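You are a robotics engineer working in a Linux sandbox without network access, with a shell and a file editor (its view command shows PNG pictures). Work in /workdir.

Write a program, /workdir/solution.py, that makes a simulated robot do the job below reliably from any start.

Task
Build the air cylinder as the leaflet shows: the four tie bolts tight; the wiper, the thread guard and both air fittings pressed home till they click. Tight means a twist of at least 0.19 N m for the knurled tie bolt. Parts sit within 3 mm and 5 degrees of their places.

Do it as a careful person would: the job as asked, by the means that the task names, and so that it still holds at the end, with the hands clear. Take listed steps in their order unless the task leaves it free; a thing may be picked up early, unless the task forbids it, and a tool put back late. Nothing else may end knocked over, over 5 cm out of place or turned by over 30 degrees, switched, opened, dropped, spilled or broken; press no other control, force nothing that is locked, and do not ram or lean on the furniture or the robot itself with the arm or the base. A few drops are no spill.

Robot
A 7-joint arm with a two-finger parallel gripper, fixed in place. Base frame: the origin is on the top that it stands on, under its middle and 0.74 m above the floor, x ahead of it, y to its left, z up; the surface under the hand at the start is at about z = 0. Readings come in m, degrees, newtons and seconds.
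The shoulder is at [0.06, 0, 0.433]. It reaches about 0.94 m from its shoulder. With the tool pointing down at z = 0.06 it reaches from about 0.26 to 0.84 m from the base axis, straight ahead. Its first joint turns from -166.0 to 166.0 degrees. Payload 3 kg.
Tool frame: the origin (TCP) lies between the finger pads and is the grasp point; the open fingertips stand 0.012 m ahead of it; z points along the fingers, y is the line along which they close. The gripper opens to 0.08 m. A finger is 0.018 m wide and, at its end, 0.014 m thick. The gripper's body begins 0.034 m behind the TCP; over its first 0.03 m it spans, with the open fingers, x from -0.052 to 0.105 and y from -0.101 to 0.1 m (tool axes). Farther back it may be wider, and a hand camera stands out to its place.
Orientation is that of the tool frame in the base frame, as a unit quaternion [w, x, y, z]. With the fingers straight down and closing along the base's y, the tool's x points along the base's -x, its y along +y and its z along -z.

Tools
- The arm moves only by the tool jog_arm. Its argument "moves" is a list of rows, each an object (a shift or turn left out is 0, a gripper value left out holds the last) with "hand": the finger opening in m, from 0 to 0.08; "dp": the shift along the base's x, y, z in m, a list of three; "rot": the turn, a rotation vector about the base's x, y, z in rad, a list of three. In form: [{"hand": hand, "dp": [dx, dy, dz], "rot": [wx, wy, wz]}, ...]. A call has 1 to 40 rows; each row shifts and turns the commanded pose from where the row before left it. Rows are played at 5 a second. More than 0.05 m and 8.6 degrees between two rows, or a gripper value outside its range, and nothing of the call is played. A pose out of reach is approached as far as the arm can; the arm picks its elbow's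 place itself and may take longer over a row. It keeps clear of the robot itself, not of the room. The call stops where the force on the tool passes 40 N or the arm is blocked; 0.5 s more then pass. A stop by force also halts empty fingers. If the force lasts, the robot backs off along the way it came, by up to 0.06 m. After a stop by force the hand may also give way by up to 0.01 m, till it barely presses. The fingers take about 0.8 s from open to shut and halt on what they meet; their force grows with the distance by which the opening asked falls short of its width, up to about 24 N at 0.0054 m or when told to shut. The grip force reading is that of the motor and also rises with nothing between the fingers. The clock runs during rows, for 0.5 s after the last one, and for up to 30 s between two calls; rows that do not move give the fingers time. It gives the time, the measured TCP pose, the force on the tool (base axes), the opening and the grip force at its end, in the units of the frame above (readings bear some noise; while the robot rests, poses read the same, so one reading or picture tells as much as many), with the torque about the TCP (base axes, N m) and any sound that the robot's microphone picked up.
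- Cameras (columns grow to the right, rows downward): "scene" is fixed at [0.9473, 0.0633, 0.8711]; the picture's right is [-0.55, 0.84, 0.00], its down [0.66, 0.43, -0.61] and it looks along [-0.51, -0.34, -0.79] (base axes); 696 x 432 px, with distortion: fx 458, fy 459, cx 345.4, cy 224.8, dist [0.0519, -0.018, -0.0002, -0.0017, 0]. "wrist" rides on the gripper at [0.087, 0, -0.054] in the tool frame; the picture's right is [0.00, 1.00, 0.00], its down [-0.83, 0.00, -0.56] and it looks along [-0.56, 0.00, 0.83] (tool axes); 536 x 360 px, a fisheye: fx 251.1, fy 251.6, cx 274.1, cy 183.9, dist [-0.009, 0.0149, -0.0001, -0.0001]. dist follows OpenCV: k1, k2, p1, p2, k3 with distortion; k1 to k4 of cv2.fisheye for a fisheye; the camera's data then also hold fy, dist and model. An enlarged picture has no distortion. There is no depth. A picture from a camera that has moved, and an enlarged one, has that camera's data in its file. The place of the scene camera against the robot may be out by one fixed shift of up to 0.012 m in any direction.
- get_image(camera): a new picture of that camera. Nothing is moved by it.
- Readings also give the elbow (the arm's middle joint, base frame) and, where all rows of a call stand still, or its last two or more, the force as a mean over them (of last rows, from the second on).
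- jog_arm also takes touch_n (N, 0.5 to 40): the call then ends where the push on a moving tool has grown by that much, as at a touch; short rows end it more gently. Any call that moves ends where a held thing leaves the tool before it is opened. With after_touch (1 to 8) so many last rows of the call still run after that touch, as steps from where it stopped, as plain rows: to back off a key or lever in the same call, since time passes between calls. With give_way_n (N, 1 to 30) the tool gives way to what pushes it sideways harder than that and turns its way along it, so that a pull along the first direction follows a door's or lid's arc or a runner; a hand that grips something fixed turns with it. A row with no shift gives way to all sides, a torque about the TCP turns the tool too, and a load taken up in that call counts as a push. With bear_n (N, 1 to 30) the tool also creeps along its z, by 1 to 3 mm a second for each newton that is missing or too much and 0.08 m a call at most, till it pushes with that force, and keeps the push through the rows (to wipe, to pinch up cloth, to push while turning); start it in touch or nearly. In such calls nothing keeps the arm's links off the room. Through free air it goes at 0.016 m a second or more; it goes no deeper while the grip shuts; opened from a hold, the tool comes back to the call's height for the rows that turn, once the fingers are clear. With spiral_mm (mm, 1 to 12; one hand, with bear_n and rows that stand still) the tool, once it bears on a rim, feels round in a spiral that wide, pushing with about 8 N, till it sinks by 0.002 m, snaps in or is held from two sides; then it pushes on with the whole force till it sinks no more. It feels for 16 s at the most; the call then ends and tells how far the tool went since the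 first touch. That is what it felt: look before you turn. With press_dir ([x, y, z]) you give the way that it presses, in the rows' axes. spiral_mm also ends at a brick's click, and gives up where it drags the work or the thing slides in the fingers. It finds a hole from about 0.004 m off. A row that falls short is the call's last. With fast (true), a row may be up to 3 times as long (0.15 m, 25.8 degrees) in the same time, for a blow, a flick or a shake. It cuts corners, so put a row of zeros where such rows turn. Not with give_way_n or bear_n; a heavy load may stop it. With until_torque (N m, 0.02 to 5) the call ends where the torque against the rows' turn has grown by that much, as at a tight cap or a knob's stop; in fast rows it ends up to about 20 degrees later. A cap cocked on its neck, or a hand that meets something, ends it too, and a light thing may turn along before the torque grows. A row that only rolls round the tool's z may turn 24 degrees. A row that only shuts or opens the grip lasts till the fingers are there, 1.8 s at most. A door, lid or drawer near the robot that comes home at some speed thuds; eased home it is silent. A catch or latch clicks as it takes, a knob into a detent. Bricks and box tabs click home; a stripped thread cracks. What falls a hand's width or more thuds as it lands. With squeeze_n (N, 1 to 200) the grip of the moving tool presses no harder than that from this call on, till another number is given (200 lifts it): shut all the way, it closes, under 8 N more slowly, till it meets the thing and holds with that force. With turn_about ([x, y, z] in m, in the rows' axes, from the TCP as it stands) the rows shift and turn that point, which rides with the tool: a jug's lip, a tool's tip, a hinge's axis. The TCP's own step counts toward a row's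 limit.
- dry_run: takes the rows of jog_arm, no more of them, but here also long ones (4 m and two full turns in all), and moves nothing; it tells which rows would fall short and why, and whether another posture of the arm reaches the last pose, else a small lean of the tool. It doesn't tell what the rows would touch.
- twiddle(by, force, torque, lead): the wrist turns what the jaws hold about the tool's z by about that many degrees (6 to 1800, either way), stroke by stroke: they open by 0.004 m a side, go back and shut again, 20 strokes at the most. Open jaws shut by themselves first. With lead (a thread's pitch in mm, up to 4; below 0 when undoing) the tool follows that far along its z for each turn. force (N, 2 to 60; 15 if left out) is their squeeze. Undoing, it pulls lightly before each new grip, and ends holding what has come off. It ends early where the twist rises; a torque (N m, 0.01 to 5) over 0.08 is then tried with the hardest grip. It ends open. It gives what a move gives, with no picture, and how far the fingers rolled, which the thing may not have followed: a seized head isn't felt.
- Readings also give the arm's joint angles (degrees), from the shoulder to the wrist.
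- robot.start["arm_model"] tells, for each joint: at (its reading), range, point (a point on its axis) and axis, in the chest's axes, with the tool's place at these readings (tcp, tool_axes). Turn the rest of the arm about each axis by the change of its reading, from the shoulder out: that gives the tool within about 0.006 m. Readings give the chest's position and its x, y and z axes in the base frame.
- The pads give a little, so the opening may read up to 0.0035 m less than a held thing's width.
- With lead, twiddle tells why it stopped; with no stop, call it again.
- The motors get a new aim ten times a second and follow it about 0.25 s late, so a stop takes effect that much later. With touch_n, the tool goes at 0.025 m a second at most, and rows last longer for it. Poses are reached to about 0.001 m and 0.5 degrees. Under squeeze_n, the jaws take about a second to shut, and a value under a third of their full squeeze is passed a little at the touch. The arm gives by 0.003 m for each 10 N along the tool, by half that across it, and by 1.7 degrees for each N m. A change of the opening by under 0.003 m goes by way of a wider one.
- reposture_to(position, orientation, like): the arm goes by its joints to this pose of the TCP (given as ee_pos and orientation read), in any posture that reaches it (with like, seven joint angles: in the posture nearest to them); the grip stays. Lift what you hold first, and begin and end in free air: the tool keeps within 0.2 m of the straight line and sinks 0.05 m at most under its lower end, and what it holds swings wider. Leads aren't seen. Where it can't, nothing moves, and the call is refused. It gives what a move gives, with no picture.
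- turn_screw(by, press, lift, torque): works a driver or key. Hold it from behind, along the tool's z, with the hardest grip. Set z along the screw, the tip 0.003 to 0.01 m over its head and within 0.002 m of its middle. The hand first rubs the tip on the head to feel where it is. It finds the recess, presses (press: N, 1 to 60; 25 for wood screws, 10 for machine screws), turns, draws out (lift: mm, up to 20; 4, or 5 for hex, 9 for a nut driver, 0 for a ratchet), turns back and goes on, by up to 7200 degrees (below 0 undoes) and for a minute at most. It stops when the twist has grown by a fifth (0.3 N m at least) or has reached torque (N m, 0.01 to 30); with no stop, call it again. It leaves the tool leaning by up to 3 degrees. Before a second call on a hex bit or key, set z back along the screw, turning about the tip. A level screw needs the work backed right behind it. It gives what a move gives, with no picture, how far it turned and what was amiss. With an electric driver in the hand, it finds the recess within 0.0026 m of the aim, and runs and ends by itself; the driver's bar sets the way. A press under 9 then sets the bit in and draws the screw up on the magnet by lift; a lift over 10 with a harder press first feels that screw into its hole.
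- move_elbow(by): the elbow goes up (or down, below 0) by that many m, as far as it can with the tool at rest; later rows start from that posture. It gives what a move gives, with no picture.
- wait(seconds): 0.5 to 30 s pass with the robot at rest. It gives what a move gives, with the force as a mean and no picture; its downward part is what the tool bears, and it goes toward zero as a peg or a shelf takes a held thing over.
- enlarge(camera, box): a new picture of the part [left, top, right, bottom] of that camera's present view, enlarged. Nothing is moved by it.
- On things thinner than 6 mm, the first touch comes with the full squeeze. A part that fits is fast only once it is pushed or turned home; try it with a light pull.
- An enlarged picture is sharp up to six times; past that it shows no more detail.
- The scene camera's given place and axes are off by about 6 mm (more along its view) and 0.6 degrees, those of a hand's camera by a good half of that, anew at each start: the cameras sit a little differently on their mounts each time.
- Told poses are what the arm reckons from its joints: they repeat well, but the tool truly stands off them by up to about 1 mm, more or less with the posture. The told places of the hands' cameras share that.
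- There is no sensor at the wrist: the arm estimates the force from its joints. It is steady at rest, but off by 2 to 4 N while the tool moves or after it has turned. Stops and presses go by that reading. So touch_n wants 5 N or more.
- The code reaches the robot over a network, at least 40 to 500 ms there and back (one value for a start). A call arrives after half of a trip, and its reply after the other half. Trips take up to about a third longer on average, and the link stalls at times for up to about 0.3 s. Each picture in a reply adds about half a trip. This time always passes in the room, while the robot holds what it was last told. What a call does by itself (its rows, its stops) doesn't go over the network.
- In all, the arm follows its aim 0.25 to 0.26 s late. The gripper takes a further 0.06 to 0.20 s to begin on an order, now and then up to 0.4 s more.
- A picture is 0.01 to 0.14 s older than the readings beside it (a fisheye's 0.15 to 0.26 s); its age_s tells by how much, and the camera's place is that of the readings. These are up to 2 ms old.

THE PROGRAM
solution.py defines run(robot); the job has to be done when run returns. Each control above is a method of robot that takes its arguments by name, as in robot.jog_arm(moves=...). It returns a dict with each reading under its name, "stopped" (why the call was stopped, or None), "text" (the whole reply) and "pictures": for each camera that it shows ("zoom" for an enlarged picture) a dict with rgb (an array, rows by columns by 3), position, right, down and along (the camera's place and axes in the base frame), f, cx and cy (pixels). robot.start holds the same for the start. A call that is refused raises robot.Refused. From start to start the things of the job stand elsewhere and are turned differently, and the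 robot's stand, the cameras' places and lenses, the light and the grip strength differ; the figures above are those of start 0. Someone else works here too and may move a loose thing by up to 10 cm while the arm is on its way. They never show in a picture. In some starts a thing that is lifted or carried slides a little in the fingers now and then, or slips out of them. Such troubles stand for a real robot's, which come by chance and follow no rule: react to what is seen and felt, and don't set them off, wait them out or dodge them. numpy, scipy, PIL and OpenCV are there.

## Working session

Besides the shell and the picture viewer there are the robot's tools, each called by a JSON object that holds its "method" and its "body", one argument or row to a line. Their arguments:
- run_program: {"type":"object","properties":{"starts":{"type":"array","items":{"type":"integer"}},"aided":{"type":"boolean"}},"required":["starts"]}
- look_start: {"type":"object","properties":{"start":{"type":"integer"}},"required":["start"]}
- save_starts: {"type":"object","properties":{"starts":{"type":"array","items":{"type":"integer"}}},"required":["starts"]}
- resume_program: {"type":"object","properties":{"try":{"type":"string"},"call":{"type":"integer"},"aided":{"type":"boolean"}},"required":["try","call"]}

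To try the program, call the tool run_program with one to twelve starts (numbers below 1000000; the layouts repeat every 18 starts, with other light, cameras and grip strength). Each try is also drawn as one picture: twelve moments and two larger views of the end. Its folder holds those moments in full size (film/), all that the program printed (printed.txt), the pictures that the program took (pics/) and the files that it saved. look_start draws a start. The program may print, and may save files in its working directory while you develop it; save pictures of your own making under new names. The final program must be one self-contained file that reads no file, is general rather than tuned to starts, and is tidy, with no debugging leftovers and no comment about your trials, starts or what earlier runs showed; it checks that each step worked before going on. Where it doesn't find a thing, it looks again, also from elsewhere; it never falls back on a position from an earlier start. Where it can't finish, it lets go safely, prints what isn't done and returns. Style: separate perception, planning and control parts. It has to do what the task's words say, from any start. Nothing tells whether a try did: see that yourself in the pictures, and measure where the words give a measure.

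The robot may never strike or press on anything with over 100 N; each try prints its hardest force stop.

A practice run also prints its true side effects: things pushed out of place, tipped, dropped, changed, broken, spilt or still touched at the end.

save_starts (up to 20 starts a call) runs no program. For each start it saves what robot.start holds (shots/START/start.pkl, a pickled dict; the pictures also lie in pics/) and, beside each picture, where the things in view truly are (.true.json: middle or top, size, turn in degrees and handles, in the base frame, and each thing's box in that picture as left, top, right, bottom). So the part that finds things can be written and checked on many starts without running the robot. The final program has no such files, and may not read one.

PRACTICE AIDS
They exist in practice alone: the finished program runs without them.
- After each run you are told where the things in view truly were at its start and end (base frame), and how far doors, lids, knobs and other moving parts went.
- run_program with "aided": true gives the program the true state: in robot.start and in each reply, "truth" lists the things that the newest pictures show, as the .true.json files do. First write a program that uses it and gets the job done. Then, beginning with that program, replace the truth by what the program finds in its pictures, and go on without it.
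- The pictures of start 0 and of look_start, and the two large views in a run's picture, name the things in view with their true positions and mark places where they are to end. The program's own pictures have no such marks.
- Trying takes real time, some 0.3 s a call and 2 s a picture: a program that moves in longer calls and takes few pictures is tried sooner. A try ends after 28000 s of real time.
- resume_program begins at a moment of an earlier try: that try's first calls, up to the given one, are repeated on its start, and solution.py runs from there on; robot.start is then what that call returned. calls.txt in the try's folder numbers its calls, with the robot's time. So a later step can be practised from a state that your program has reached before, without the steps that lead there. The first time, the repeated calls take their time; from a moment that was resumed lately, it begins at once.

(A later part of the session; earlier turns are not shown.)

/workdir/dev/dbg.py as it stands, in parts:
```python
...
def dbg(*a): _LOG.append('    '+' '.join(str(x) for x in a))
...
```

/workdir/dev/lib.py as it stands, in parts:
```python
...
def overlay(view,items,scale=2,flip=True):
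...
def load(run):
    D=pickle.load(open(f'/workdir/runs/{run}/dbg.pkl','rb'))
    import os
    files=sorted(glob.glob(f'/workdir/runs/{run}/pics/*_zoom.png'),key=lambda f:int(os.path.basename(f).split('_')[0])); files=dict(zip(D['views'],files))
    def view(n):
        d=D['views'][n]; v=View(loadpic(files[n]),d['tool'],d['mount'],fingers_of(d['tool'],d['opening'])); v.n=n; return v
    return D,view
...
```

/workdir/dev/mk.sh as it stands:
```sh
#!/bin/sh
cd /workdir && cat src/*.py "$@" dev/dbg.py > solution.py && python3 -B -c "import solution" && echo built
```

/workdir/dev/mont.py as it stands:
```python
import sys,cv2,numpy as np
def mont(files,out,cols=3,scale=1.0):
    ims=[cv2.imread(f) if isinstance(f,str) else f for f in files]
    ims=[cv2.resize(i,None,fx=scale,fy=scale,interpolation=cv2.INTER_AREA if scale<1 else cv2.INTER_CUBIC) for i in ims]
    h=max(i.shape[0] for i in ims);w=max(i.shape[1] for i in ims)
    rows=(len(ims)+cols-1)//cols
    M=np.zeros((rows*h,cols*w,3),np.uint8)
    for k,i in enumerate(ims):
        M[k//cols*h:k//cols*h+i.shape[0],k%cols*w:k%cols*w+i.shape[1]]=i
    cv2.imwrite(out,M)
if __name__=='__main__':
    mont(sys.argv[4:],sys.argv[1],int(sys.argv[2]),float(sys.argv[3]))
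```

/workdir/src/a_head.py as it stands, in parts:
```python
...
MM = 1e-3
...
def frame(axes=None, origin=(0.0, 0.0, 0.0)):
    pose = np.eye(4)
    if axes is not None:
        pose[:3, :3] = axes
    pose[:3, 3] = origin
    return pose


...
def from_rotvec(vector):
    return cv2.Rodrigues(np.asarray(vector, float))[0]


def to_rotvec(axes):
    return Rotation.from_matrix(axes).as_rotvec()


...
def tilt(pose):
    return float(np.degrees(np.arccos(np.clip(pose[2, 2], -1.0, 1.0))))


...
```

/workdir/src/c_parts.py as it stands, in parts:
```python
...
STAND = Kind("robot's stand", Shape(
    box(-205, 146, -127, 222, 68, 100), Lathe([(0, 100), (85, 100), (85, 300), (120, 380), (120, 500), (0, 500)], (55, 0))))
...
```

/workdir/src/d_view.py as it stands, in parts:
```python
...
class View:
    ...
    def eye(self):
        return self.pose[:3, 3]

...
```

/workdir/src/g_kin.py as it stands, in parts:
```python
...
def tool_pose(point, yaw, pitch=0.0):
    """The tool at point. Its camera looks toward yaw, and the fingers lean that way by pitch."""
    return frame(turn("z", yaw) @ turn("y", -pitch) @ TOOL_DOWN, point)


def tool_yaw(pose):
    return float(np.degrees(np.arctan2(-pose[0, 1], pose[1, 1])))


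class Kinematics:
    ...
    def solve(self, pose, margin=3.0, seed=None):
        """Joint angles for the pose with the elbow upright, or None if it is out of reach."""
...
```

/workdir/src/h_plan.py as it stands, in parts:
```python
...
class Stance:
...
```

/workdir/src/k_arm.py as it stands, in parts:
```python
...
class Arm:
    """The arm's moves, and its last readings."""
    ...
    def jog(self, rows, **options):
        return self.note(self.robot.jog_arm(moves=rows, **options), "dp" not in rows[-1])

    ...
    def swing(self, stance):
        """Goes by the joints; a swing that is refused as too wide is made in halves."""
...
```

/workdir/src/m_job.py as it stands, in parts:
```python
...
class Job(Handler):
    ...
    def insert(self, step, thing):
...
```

View /workdir/pics/a.png

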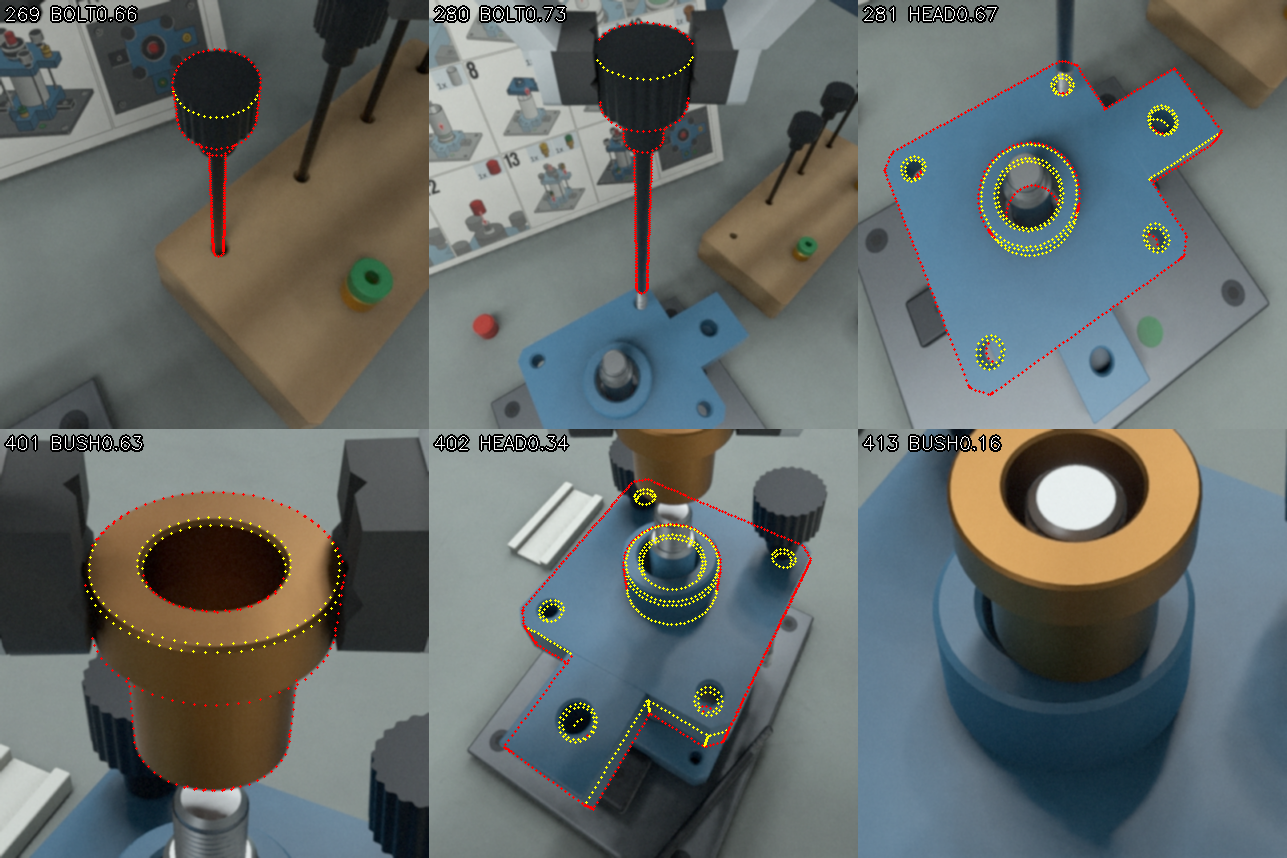

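```bash
cd /workdir && grep -n -m3 -B3 'hardest\|stops so far' runs/009_start3/log.txt | cut -c1-330; grep -m1 -B2 'hardest' runs/009_start3/log.txt | cut -c1-400; ls runs/009_start3/film; python3 - <<'E'
import sys; sys.path.insert(0,'/workdir/dev')
from lib import *
D,view=load('009_start3'); print(tool_yaw(D['views'][393]['tool']),tilt(D['views'][393]['tool']))
ims=[overlay(view(393),[(STAND.shape,np.eye(4))],1)]
D,view=load('009_start0'); v=view(280); im=overlay(v,[],1); ims.append(cv2.resize(im[290:424,200:334],None,fx=4,fy=4,interpolation=cv2.INTER_CUBIC))
ims.append(cv2.imread('shots/3/pics/000_scene.png')[:,160:])
mont(ims,'pics/a.png',3,1)
E
```

```text
188-154 jog_arm n=6 dp=[-0.2, 0.1, -167.3] -> t=280.4 p=[483.4, 320.9, 54.2] F=[-0.4, 2.6, -1.0] w=79.9 g=0.0
189-155 enlarge box=[229, 169, 315, 255]
190-    close look 0.8942550595087775 [-0.38  0.18  0.54] 0.0 pitch 0
191:156 jog_arm touch_n=8 n=2 dp=[-0.0, -0.0, -35.2] hand=40.0 -> t=283.6 p=[486.3, 323.3, 23.3] F=[-1.6, -1.2, -0.4] w=40.1 g=0.1 | the forearm leant on something, up to 33 N | hardest press of base, trunk or arm so far: 33 N
192:157 jog_arm n=2 dp=[-2.9, -2.4, -4.3] -> t=284.9 p=[487.5, 324.6, 24.0] F=[-0.7, -2.3, 0.1] w=40.1 g=0.1 STOPPED<stopped in row 2: the arm was blocked (forearm on something outside); the commanded pose is now the measured one> | the forearm leant on something, up to 45 N | hardest press of base, trunk or arm so far: 44 N | s
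193:158 jog_arm n=2 dp=[-4.1, -3.7, -5.0] -> t=286.2 p=[486.3, 322.9, 22.8] F=[0.8, -2.9, -0.2] w=40.1 g=0.0 | the forearm leant on something, up to 37 N | hardest press of base, trunk or arm so far: 44 N | stops so far: 1
155 enlarge box=[229, 169, 315, 255]
    close look 0.8942550595087775 [-0.38  0.18  0.54] 0.0 pitch 0
156 jog_arm touch_n=8 n=2 dp=[-0.0, -0.0, -35.2] hand=40.0 -> t=283.6 p=[486.3, 323.3, 23.3] F=[-1.6, -1.2, -0.4] w=40.1 g=0.1 | the forearm leant on something, up to 33 N | hardest press of base, trunk or arm so far: 33 N
00_0s.png
01_35s.png
02_68s.png
03_110s.png
04_157s.png
05_193s.png
06_272s.png
07_339s.png
08_468s.png
09_768s.png
10_878s.png
11_1054s.png
-170.16032219091943 179.81912956320787
```

View /workdir/pics/a.png

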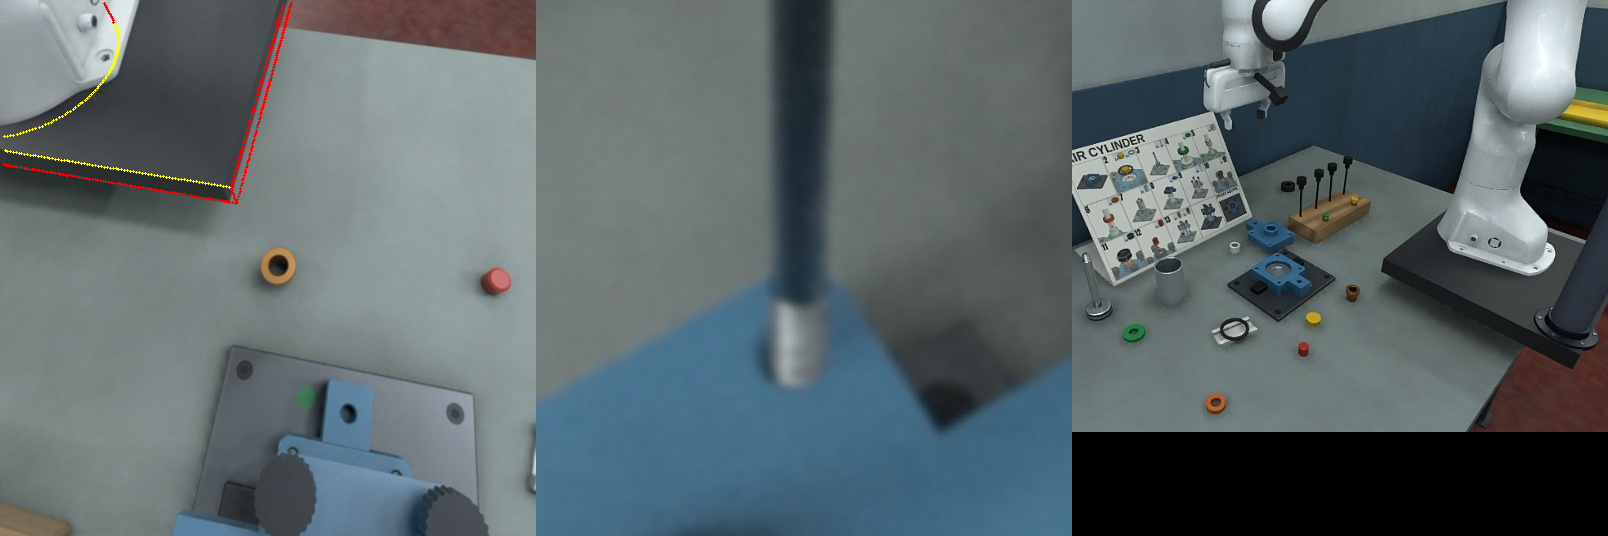

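```bash
cd /workdir && cat > dev/t5.py <<'E'
def run(robot):
    arm=Arm(robot); rng=np.random.default_rng(1); out=[]
    P=tool_pose([*arm.pose[:2,3],.25],20)
    arm.swing(Stance(P,arm.kinematics.solve(P))); cmd=[P]
    def go(rows,tag,**k):
        ms=[]
        for r in rows:
            r=np.r_[r,np.zeros(6-len(r))]; ms.append({'dp':(r[:3]*MM).tolist(),'rot':np.radians(r[3:]).tolist()})
            cmd[0]=frame(from_rotvec(np.radians(r[3:]))@cmd[0][:3,:3],cmd[0][:3,3]+r[:3]*MM)
        arm.jog(ms,**k)
        e=np.r_[(arm.pose-cmd[0])[:3,3]/MM,np.degrees(to_rotvec(arm.pose[:3,:3]@cmd[0][:3,:3].T))]
        out.append((tag,e,(cmd[0]-P)[:3,3]/MM,arm.joints))
    go([[0]],'init')
    for ax in (0,2):
        for sg in (1,-1):
            for i in range(9): go([np.eye(3)[ax]*.25*sg],f'step{ax}')
    for i in range(3): go([[0]]*5,'wait')
    def lat(): return np.r_[rng.normal(0,.6,2),0]
    for i in range(8): go([lat()+[0,0,8],[0],*[[0,0,-2]]*4],'slow')
    for i in range(8): go([lat()+[0,0,8],[0],[0,0,-8]],'quick')
    for i in range(8): go([lat()+[0,0,6],[0],*[[0,0,-.5]]*12],'creep')
    d=np.array([1,1,1,.2,.2,.2])
    for i in range(8): go([np.r_[lat(),0,0,0]+4*d,[0],-4*d],'diag')
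    for i in range(8):
        pts=[np.zeros(6)]+[a*np.array([np.cos(k*2.4),np.sin(k*2.4),(-1)**k*.5,.2*np.sin(k*2.4),.2*np.cos(k*2.4),.2*(-1)**k]) for k,a in enumerate(np.linspace(3,0,14))]
        go([lat(),*np.diff(pts,axis=0)],'dither')
    for i in range(8):
        pts=[np.zeros(6)]+[a*np.array([np.cos(k*1.3),np.sin(k*1.3),0,0,0,0]) for k,a in enumerate(np.linspace(2,0,16))]
        go([lat(),*np.diff(pts,axis=0)],'circle')
    for i in range(8): go([lat()],'plain')
    for i in range(8): go([lat()]+[[0]]*10,'plainwait')
    _MISC['out']=out
E
dev/mk.sh dev/t5.py
```

```text
built
```

{"method": "run_program", "body": {
  "starts": [2],
  "aided": true
}}

```text
start 2: the program ran to its end; ended at 203 s after 105 calls; force stops 0; side effects: none; picture: runs/010_start2/film.png
truly, at the start (base frame, m): barrel seal middle [0.263, 0.469, 0.012], turned -130.0 degrees; yellow end stop middle [0.289, 0.731, 0.007], turned 128.0 degrees; cylinder barrel middle [0.431, 0.179, 0.045], turned -123.0 degrees; piston rod middle [0.377, 0.471, 0.075], turned 115.0 degrees; sensor ring middle [0.145, 0.284, 0.005], turned 23.0 degrees; stroke spacer middle [0.395, 0.276, 0.009], turned -176.0 degrees; bumper ring middle [0.393, 0.57, 0.005], turned -69.0 degrees; cylinder head middle [0.238, 0.078, 0.021], turned 30.0 degrees; bronze rod bush middle [0.451, -0.192, 0.014], turned -53.0 degrees; knurled tie bolt middle [0.432, 0.063, 0.077], turned -94.0 degrees; knurled tie bolt middle [0.428, 0.0, 0.077], turned -94.0 degrees; knurled tie bolt middle [0.425, -0.057, 0.077], turned -94.0 degrees; knurled tie bolt middle [0.42, -0.119, 0.077], turned -94.0 degrees; rod wiper middle [0.218, -0.105, 0.009], turned -32.0 degrees; red thread guard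 middle [0.427, 0.627, 0.01], turned 146.0 degrees; green air fitting middle [0.371, 0.036, 0.045], turned -94.0 degrees
truly, at the end (base frame, m): barrel seal middle [0.263, 0.469, 0.012], turned -130.0 degrees; yellow end stop middle [0.289, 0.731, 0.007], turned 128.0 degrees; cylinder barrel middle [0.431, 0.179, 0.045], turned -123.0 degrees; piston rod middle [0.377, 0.471, 0.075], turned 115.0 degrees; sensor ring middle [0.145, 0.284, 0.005], turned 23.0 degrees; stroke spacer middle [0.395, 0.276, 0.009], turned -176.0 degrees; bumper ring middle [0.393, 0.57, 0.005], turned -69.0 degrees; cylinder head middle [0.238, 0.078, 0.021], turned 30.0 degrees; bronze rod bush middle [0.451, -0.192, 0.014], turned -53.0 degrees; knurled tie bolt middle [0.432, 0.063, 0.077], turned -94.0 degrees; knurled tie bolt middle [0.428, 0.0, 0.077], turned -94.0 degrees; knurled tie bolt middle [0.425, -0.057, 0.077], turned -94.0 degrees; knurled tie bolt middle [0.42, -0.119, 0.077], turned -94.0 degrees; rod wiper middle [0.218, -0.105, 0.009], turned -32.0 degrees; red thread guard middle [0.427, 0.627, 0.01], turned 146.0 degrees; green air fitting middle [0.371, 0.036, 0.045], turned -94.0 degrees
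```

```bash
cd /workdir && cat > /tmp/x.py <<'E'
import pickle,numpy as np,glob,itertools
np.set_printoptions(suppress=True,precision=2,linewidth=200)
for f in glob.glob('runs/010_*/dbg.pkl'):
    out=pickle.load(open(f,'rb'))['out']
    for tag,g in itertools.groupby(out,key=lambda o:o[0]):
        g=list(g); E=np.array([o[1] for o in g])
        if tag.startswith(('step','init','wait')): print(tag); print(E.T[:5])
        else: print(tag,E.mean(0),E.std(0))
E
python3 /tmp/x.py
```

```text
init
[[-0.2 ]
 [ 0.1 ]
 [ 0.1 ]
 [-0.09]
 [-0.13]]
step0
[[-0.45 -0.7  -0.05 -0.4  -0.55 -0.9  -0.35 -0.7  -0.45 -0.4  -0.05  0.1  -0.45 -0.1   0.15  0.    0.25  0.5 ]
 [ 0.1   0.1   0.5   0.4   0.4   0.4  -0.5  -0.4  -0.1   0.    0.    0.   -0.6  -0.6  -0.6   0.6   0.5   0.5 ]
 [ 0.1   0.1   0.    0.    0.    0.   -0.1  -0.1  -0.1  -0.1  -0.1  -0.1  -0.1  -0.1  -0.1  -0.1  -0.2  -0.1 ]
 [-0.09 -0.09 -0.09 -0.09 -0.09 -0.09 -0.09 -0.09 -0.09 -0.09 -0.09 -0.09 -0.09 -0.09 -0.09 -0.09 -0.09 -0.09]
 [-0.13 -0.13 -0.13 -0.13 -0.13 -0.13 -0.13 -0.13 -0.13 -0.13 -0.13 -0.13 -0.13 -0.13 -0.13 -0.13 -0.13 -0.13]]
step2
[[ 0.5   0.5  -0.2  -0.1   0.    0.    0.    0.    0.    0.    0.    0.    0.    0.   -0.1  -0.1  -0.1  -0.1 ]
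 [ 0.5   0.5   0.1   0.1  -0.1  -0.1  -0.1  -0.1  -0.1  -0.1  -0.1  -0.1  -0.1  -0.1  -0.1  -0.1  -0.1  -0.1 ]
 [-0.45 -0.7  -0.55 -0.8   0.25 -0.1  -0.35 -0.6  -0.85 -0.6  -0.35 -0.1   0.15  0.4  -0.55 -0.2   0.05  0.3 ]
 [-0.09 -0.09 -0.09 -0.09 -0.09 -0.09 -0.09 -0.09 -0.09 -0.09 -0.09 -0.09 -0.09 -0.09 -0.09 -0.09 -0.09 -0.09]
 [-0.13 -0.13 -0.13 -0.13 -0.13 -0.13 -0.13 -0.13 -0.13 -0.13 -0.13 -0.13 -0.13 -0.13 -0.13 -0.13 -0.13 -0.13]]
wait
[[-0.1  -0.1  -0.1 ]
 [-0.1  -0.1  -0.1 ]
 [ 0.3   0.3   0.3 ]
 [-0.09 -0.09 -0.09]
 [-0.13 -0.13 -0.13]]
slow [ 0.03  0.05 -0.01 -0.09 -0.13  0.04] [0.37 0.15 0.23 0.   0.   0.  ]
quick [-0.23  0.04 -0.02 -0.09 -0.13  0.04] [0.28 0.23 0.22 0.   0.   0.  ]
creep [-0.07 -0.26  0.23 -0.09 -0.13  0.04] [0.22 0.19 0.28 0.   0.   0.  ]
diag [-0.02 -0.   -0.01  0.05  0.07  0.01] [0.2  0.44 0.23 0.15 0.14 0.12]
dither [ 0.37  0.3   0.13 -0.02 -0.07 -0.03] [0.4  0.39 0.1  0.15 0.08 0.05]
circle [ 0.05  0.68 -0.25 -0.14 -0.01 -0.04] [0.5  0.22 0.17 0.   0.   0.  ]
plain [ 0.09  0.34 -0.42 -0.14 -0.01 -0.04] [0.36 0.34 0.04 0.   0.   0.  ]
plainwait [-0.    0.62  0.31 -0.14 -0.01 -0.04] [0.28 0.16 0.09 0.   0.   0.  ]
```

```bash
cd /workdir && wc -l src/*.py dev/*.py && cat src/a_head.py src/b_shapes.py
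```

```text
  105 src/a_head.py
  164 src/b_shapes.py
   96 src/c_parts.py
  155 src/d_view.py
   98 src/e_search.py
  142 src/f_bench.py
   64 src/g_kin.py
  137 src/h_plan.py
   46 src/i_grasp.py
   74 src/k_arm.py
  245 src/m_job.py
   55 dev/base.py
   17 dev/c1.py
    8 dev/c2.py
   38 dev/c3.py
   19 dev/c4.py
   28 dev/c5.py
   19 dev/c6.py
   44 dev/dbg.py
   10 dev/k1.py
   60 dev/lib.py
   12 dev/mont.py
   19 dev/orth.py
   29 dev/s1.py
   13 dev/show.py
   34 dev/t1.py
   28 dev/t2.py
   34 dev/t3.py
   33 dev/t4.py
   32 dev/t5.py
   11 dev/util.py
 1869 total
"""Builds the air cylinder of the leaflet with a 7-joint arm, a parallel gripper and a wrist camera.

The file has five parts: geometry helpers, the models of the parts, perception, planning and
control, and at the end the job itself. Poses are 4 x 4 matrices in the robot's base frame.
Lengths are in metres and angles in degrees, but the drawings of the parts are in millimetres.
"""
import itertools
from dataclasses import dataclass
from functools import cached_property

import cv2
import numpy as np
from scipy import ndimage, optimize
from scipy.spatial.transform import Rotation

# ======================================================================================
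# Geometry
# ======================================================================================

MM = 1e-3
UP = np.array([0.0, 0.0, 1.0])


def unit(v):
    v = np.asarray(v, float)
    return v / np.maximum(np.linalg.norm(v, axis=-1, keepdims=True), 1e-12)


def norm(v):
    return float(np.linalg.norm(v))


def wrap(angle):
    return (angle + 180.0) % 360.0 - 180.0


def frame(axes=None, origin=(0.0, 0.0, 0.0)):
    pose = np.eye(4)
    if axes is not None:
        pose[:3, :3] = axes
    pose[:3, 3] = origin
    return pose


def turn(axis, angle):
    """The rotation matrix for a turn about 'x', 'y' or 'z'."""
    c, s = np.cos(np.radians(angle)), np.sin(np.radians(angle))
    i, j = {"x": (1, 2), "y": (2, 0), "z": (0, 1)}[axis]
    axes = np.eye(3)
    axes[i, i], axes[i, j], axes[j, i], axes[j, j] = c, -s, s, c
    return axes


def from_rotvec(vector):
    return cv2.Rodrigues(np.asarray(vector, float))[0]


def to_rotvec(axes):
    return Rotation.from_matrix(axes).as_rotvec()


def inverse(pose):
    return frame(pose[:3, :3].T, -pose[:3, :3].T @ pose[:3, 3])


def apply(pose, points):
    return np.asarray(points, float) @ pose[:3, :3].T + pose[:3, 3]


def shifted(pose, shift):
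    return frame(pose[:3, :3], pose[:3, 3] + shift)


def raised(pose, height):
    return shifted(pose, height * UP)


def at_height(pose, z):
    return raised(pose, z - pose[2, 3])


def nudged(pose, change, pivot=(0.0, 0.0, 0.0)):
    """The pose shifted by change[:3] and turned by change[3:] about its own point pivot."""
    rotation, centre = from_rotvec(change[3:]), apply(pose, pivot)
    return frame(rotation @ pose[:3, :3], centre + rotation @ (pose[:3, 3] - centre) + change[:3])


def heading(pose):
    return float(np.degrees(np.arctan2(pose[1, 0], pose[0, 0])))


def tilt(pose):
    return float(np.degrees(np.arccos(np.clip(pose[2, 2], -1.0, 1.0))))


def angle_between(a, b):
    return float(np.degrees(norm(to_rotvec(a[:3, :3] @ b[:3, :3].T))))


def aligning(a, b):
    """The smallest rotation that takes the direction a to b."""
    axis = np.cross(a, b)
    return from_rotvec(unit(axis) * np.arctan2(norm(axis), np.dot(a, b)))


# ======================================================================================
# Models: the shapes of the things on the bench
# ======================================================================================

class Area:
    """A polygon (mm) with a quick test for points that lie well inside it."""

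    def __init__(self, corners):
        corners = np.asarray(corners, float)
        self.cell = max(0.05, np.sqrt(np.prod(np.ptp(corners, axis=0))) / 1000)
        self.origin = corners.min(0) - 3 * self.cell
        cells = (corners - self.origin) / self.cell
        mask = np.zeros(cells.max(0).astype(int)[::-1] + 5, np.uint8)
        cv2.fillPoly(mask, [np.round(cells).astype(np.int32)], 1)
        self.mask = cv2.erode(mask, np.ones((5, 5), np.uint8)) > 0

    def contains(self, a, b):
        rows, cols = self.mask.shape
        col = np.clip((a - self.origin[0]) / self.cell + 0.5, 0, cols - 1).astype(np.int32)
        row = np.clip((b - self.origin[1]) / self.cell + 0.5, 0, rows - 1).astype(np.int32)
        return self.mask[row, col]


def line_samples(a, b, spacing):
    """Rows of point and tangent along a straight edge."""
    a, b = np.asarray(a, float), np.asarray(b, float)
    count = int(round(norm(b - a) / spacing))
    steps = (np.arange(count)[:, None] + 0.5) / max(count, 1)
    return np.c_[a + steps * (b - a), np.tile(unit(b - a), (count, 1))]


class Lathe:
    """A solid of revolution about an upright axis, given by its outline of (radius, height)."""

    def __init__(self, outline, centre=(0.0, 0.0)):
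        self.outline = np.array(outline, float)
        self.centre = np.array([*centre, 0.0])
        self.area = Area([(r if r > 0 else -1.0, z) for r, z in outline])

    def contains(self, points):
        radius = np.hypot(points[..., 0] - self.centre[0], points[..., 1] - self.centre[1])
        return self.area.contains(radius, points[..., 2])

    def edges(self, spacing, eye=None):
        """Its circles and, when an eye is given, its flanks as seen from there."""
        rows = []
        for r, z in self.outline[self.outline[:, 0] > 0]:
            a = np.linspace(0, 2 * np.pi, max(12, int(2 * np.pi * r / spacing)), endpoint=False)
            rows.append(np.c_[r * np.cos(a), r * np.sin(a), z + 0 * a, -np.sin(a), np.cos(a), 0 * a])
        if eye is not None:
            x, y, height = eye - self.centre
            for (r0, z0), (r1, z1) in zip(self.outline[:-1], self.outline[1:]):
                if z1 - z0 < spacing / 2 or min(r0, r1) <= 0:
                    continue
                cosine = (r0 + (r1 - r0) * (height - z0) / (z1 - z0)) / max(np.hypot(x, y), 1e-6)
                for side in (-1, 1) if abs(cosine) < 1 else ():
                    a = np.arctan2(y, x) + side * np.arccos(cosine)
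                    c, s = np.cos(a), np.sin(a)
                    rows.append(line_samples((r0 * c, r0 * s, z0), (r1 * c, r1 * s, z1), spacing))
        return np.vstack(rows) + np.r_[self.centre, 0, 0, 0]


class Prism:
    """An upright prism over a polygon."""

    def __init__(self, corners, bottom, top):
        self.corners, self.bottom, self.top = np.array(corners, float), bottom, top
        self.area = Area(corners)

    def contains(self, points):
        level = (points[..., 2] > self.bottom + 0.1) & (points[..., 2] < self.top - 0.1)
        return level & self.area.contains(points[..., 0], points[..., 1])

    def edges(self, spacing, eye=None):
        rows = []
        for a, b in zip(self.corners, np.roll(self.corners, -1, axis=0)):
            rows += [line_samples((*a, z), (*b, z), spacing) for z in (self.bottom, self.top)]
            rows.append(line_samples((*a, self.bottom), (*a, self.top), spacing))
        return np.vstack(rows)


class Shape:
    """Solids less bores; tells which of its edges an eye can see."""

    SIGHT_STEPS = np.r_[0.3 * 1.35 ** np.arange(10), np.arange(6.0, 60.0, 2.0), np.arange(60.0, 190.0, 3.0)]

    def __init__(self, *solids, bores=()):
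        self.solids, self.bores = solids, bores
        corners = np.vstack([solid.edges(2.0)[:, :3] for solid in solids])
        self.low, self.high = corners.min(0), corners.max(0)
        self.middle = (self.low + self.high) / 2 * MM
        self.reach = float(np.linalg.norm(corners * MM - self.middle, axis=1).max())
        self.radius = float(np.hypot(corners[:, 0], corners[:, 1]).max()) * MM
        self.height = float(self.high[2]) * MM
        self.steps = self.SIGHT_STEPS[self.SIGHT_STEPS < 2 * self.reach / MM]

    def contains(self, points):
        near = np.all((points > self.low) & (points < self.high), axis=-1)
        chosen = points[near]
        inside = np.any([solid.contains(chosen) for solid in self.solids], axis=0)
        for bore in self.bores:
            inside[inside] = ~bore.contains(chosen[inside])
        near[near] = inside
        return near

    @cached_property
    def cloud(self):
        """Points (m) that stand for the shape in tests for clearance."""
        spacing = max(5.0, self.reach / MM / 14)
        steps = [np.linspace(a + 0.3, b - 0.3, int((b - a) / spacing) // 2 * 2 + 3) for a, b in zip(self.low, self.high)]
        grid = np.stack(np.meshgrid(*steps), -1)
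        inside = self.contains(grid)
        skin = grid[inside & ~ndimage.binary_erosion(inside)]
        return np.vstack([skin, *(solid.edges(spacing)[:, :3] for solid in self.solids)]) * MM

    def rims(self, height):
        """Rows of point (mm) and tangent along the level edges near that height (m)."""
        rows = np.vstack([part.edges(self.radius / MM / 10) for part in (*self.solids, *self.bores)])
        rows = rows[(np.abs(rows[:, 2] - height / MM + 0.8) < 0.9) & (rows[:, 5] == 0)]
        return rows[np.linspace(0, len(rows) - 1, 71).astype(int)]

    def visible_edges(self, eye, spacing):
        """Points and tangents of the edges seen from eye, and which of them are outlines."""
        eye, spacing = eye / MM, spacing / MM
        rows = [solid.edges(spacing, eye) for solid in self.solids]
        for bore in self.bores:
            rims = bore.edges(spacing)
            rows.append(rims[rims[:, 2] < bore.outline[:, 1].max()])
        rows = np.vstack(rows)
        sight = unit(eye - rows[:, :3])
        seen = ~self.contains(rows[:, None, :3] + sight[:, None] * self.steps[:, None]).any(1)
        rows, sight = rows[seen], sight[seen]
        outline = ~self.contains(rows[:, None, :3] - sight[:, None] * self.steps[:7, None]).any(1)
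        return rows[:, :3] * MM, rows[:, 3:], outline

    def hides(self, eye, points):
        """Which of the points lie behind this shape as seen from eye (all in its own frame)."""
        sight = unit(eye - points)
        closest = np.einsum("ij,ij->i", self.middle - points, sight)
        hidden = np.linalg.norm(points + sight * closest[:, None] - self.middle, axis=1) < self.reach
        along = closest[hidden, None] + np.arange(-self.reach, self.reach, 1.5 * MM)
        probes = points[hidden, None] + sight[hidden, None] * along[..., None]
        hidden[hidden] = (self.contains(probes / MM) & (along > 0)).any(1)
        return hidden


def box(x0, x1, y0, y1, bottom, top):
    return Prism([(x0, y0), (x1, y0), (x1, y1), (x0, y1)], bottom, top)


def tube(outer, inner, height, bevel):
    """A ring with bevelled rims, or a disc if inner is 0."""
    outside = [(outer - bevel, 0), (outer, bevel), (outer, height - bevel), (outer - bevel, height)]
    if not inner:
        return Lathe([(0, 0), *outside, (0, height)])
    return Lathe([(inner + bevel, 0), *outside, (inner + bevel, height), (inner, height - bevel), (inner, bevel)])


def drilling(centre, radius, bevel, top, bottom):
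    """A countersunk hole into a face at the height top."""
    rim = radius + bevel
    return Lathe([(0, bottom), (radius, bottom), (radius, top - bevel), (rim, top), (rim, top + 1), (0, top + 1)], centre)
```

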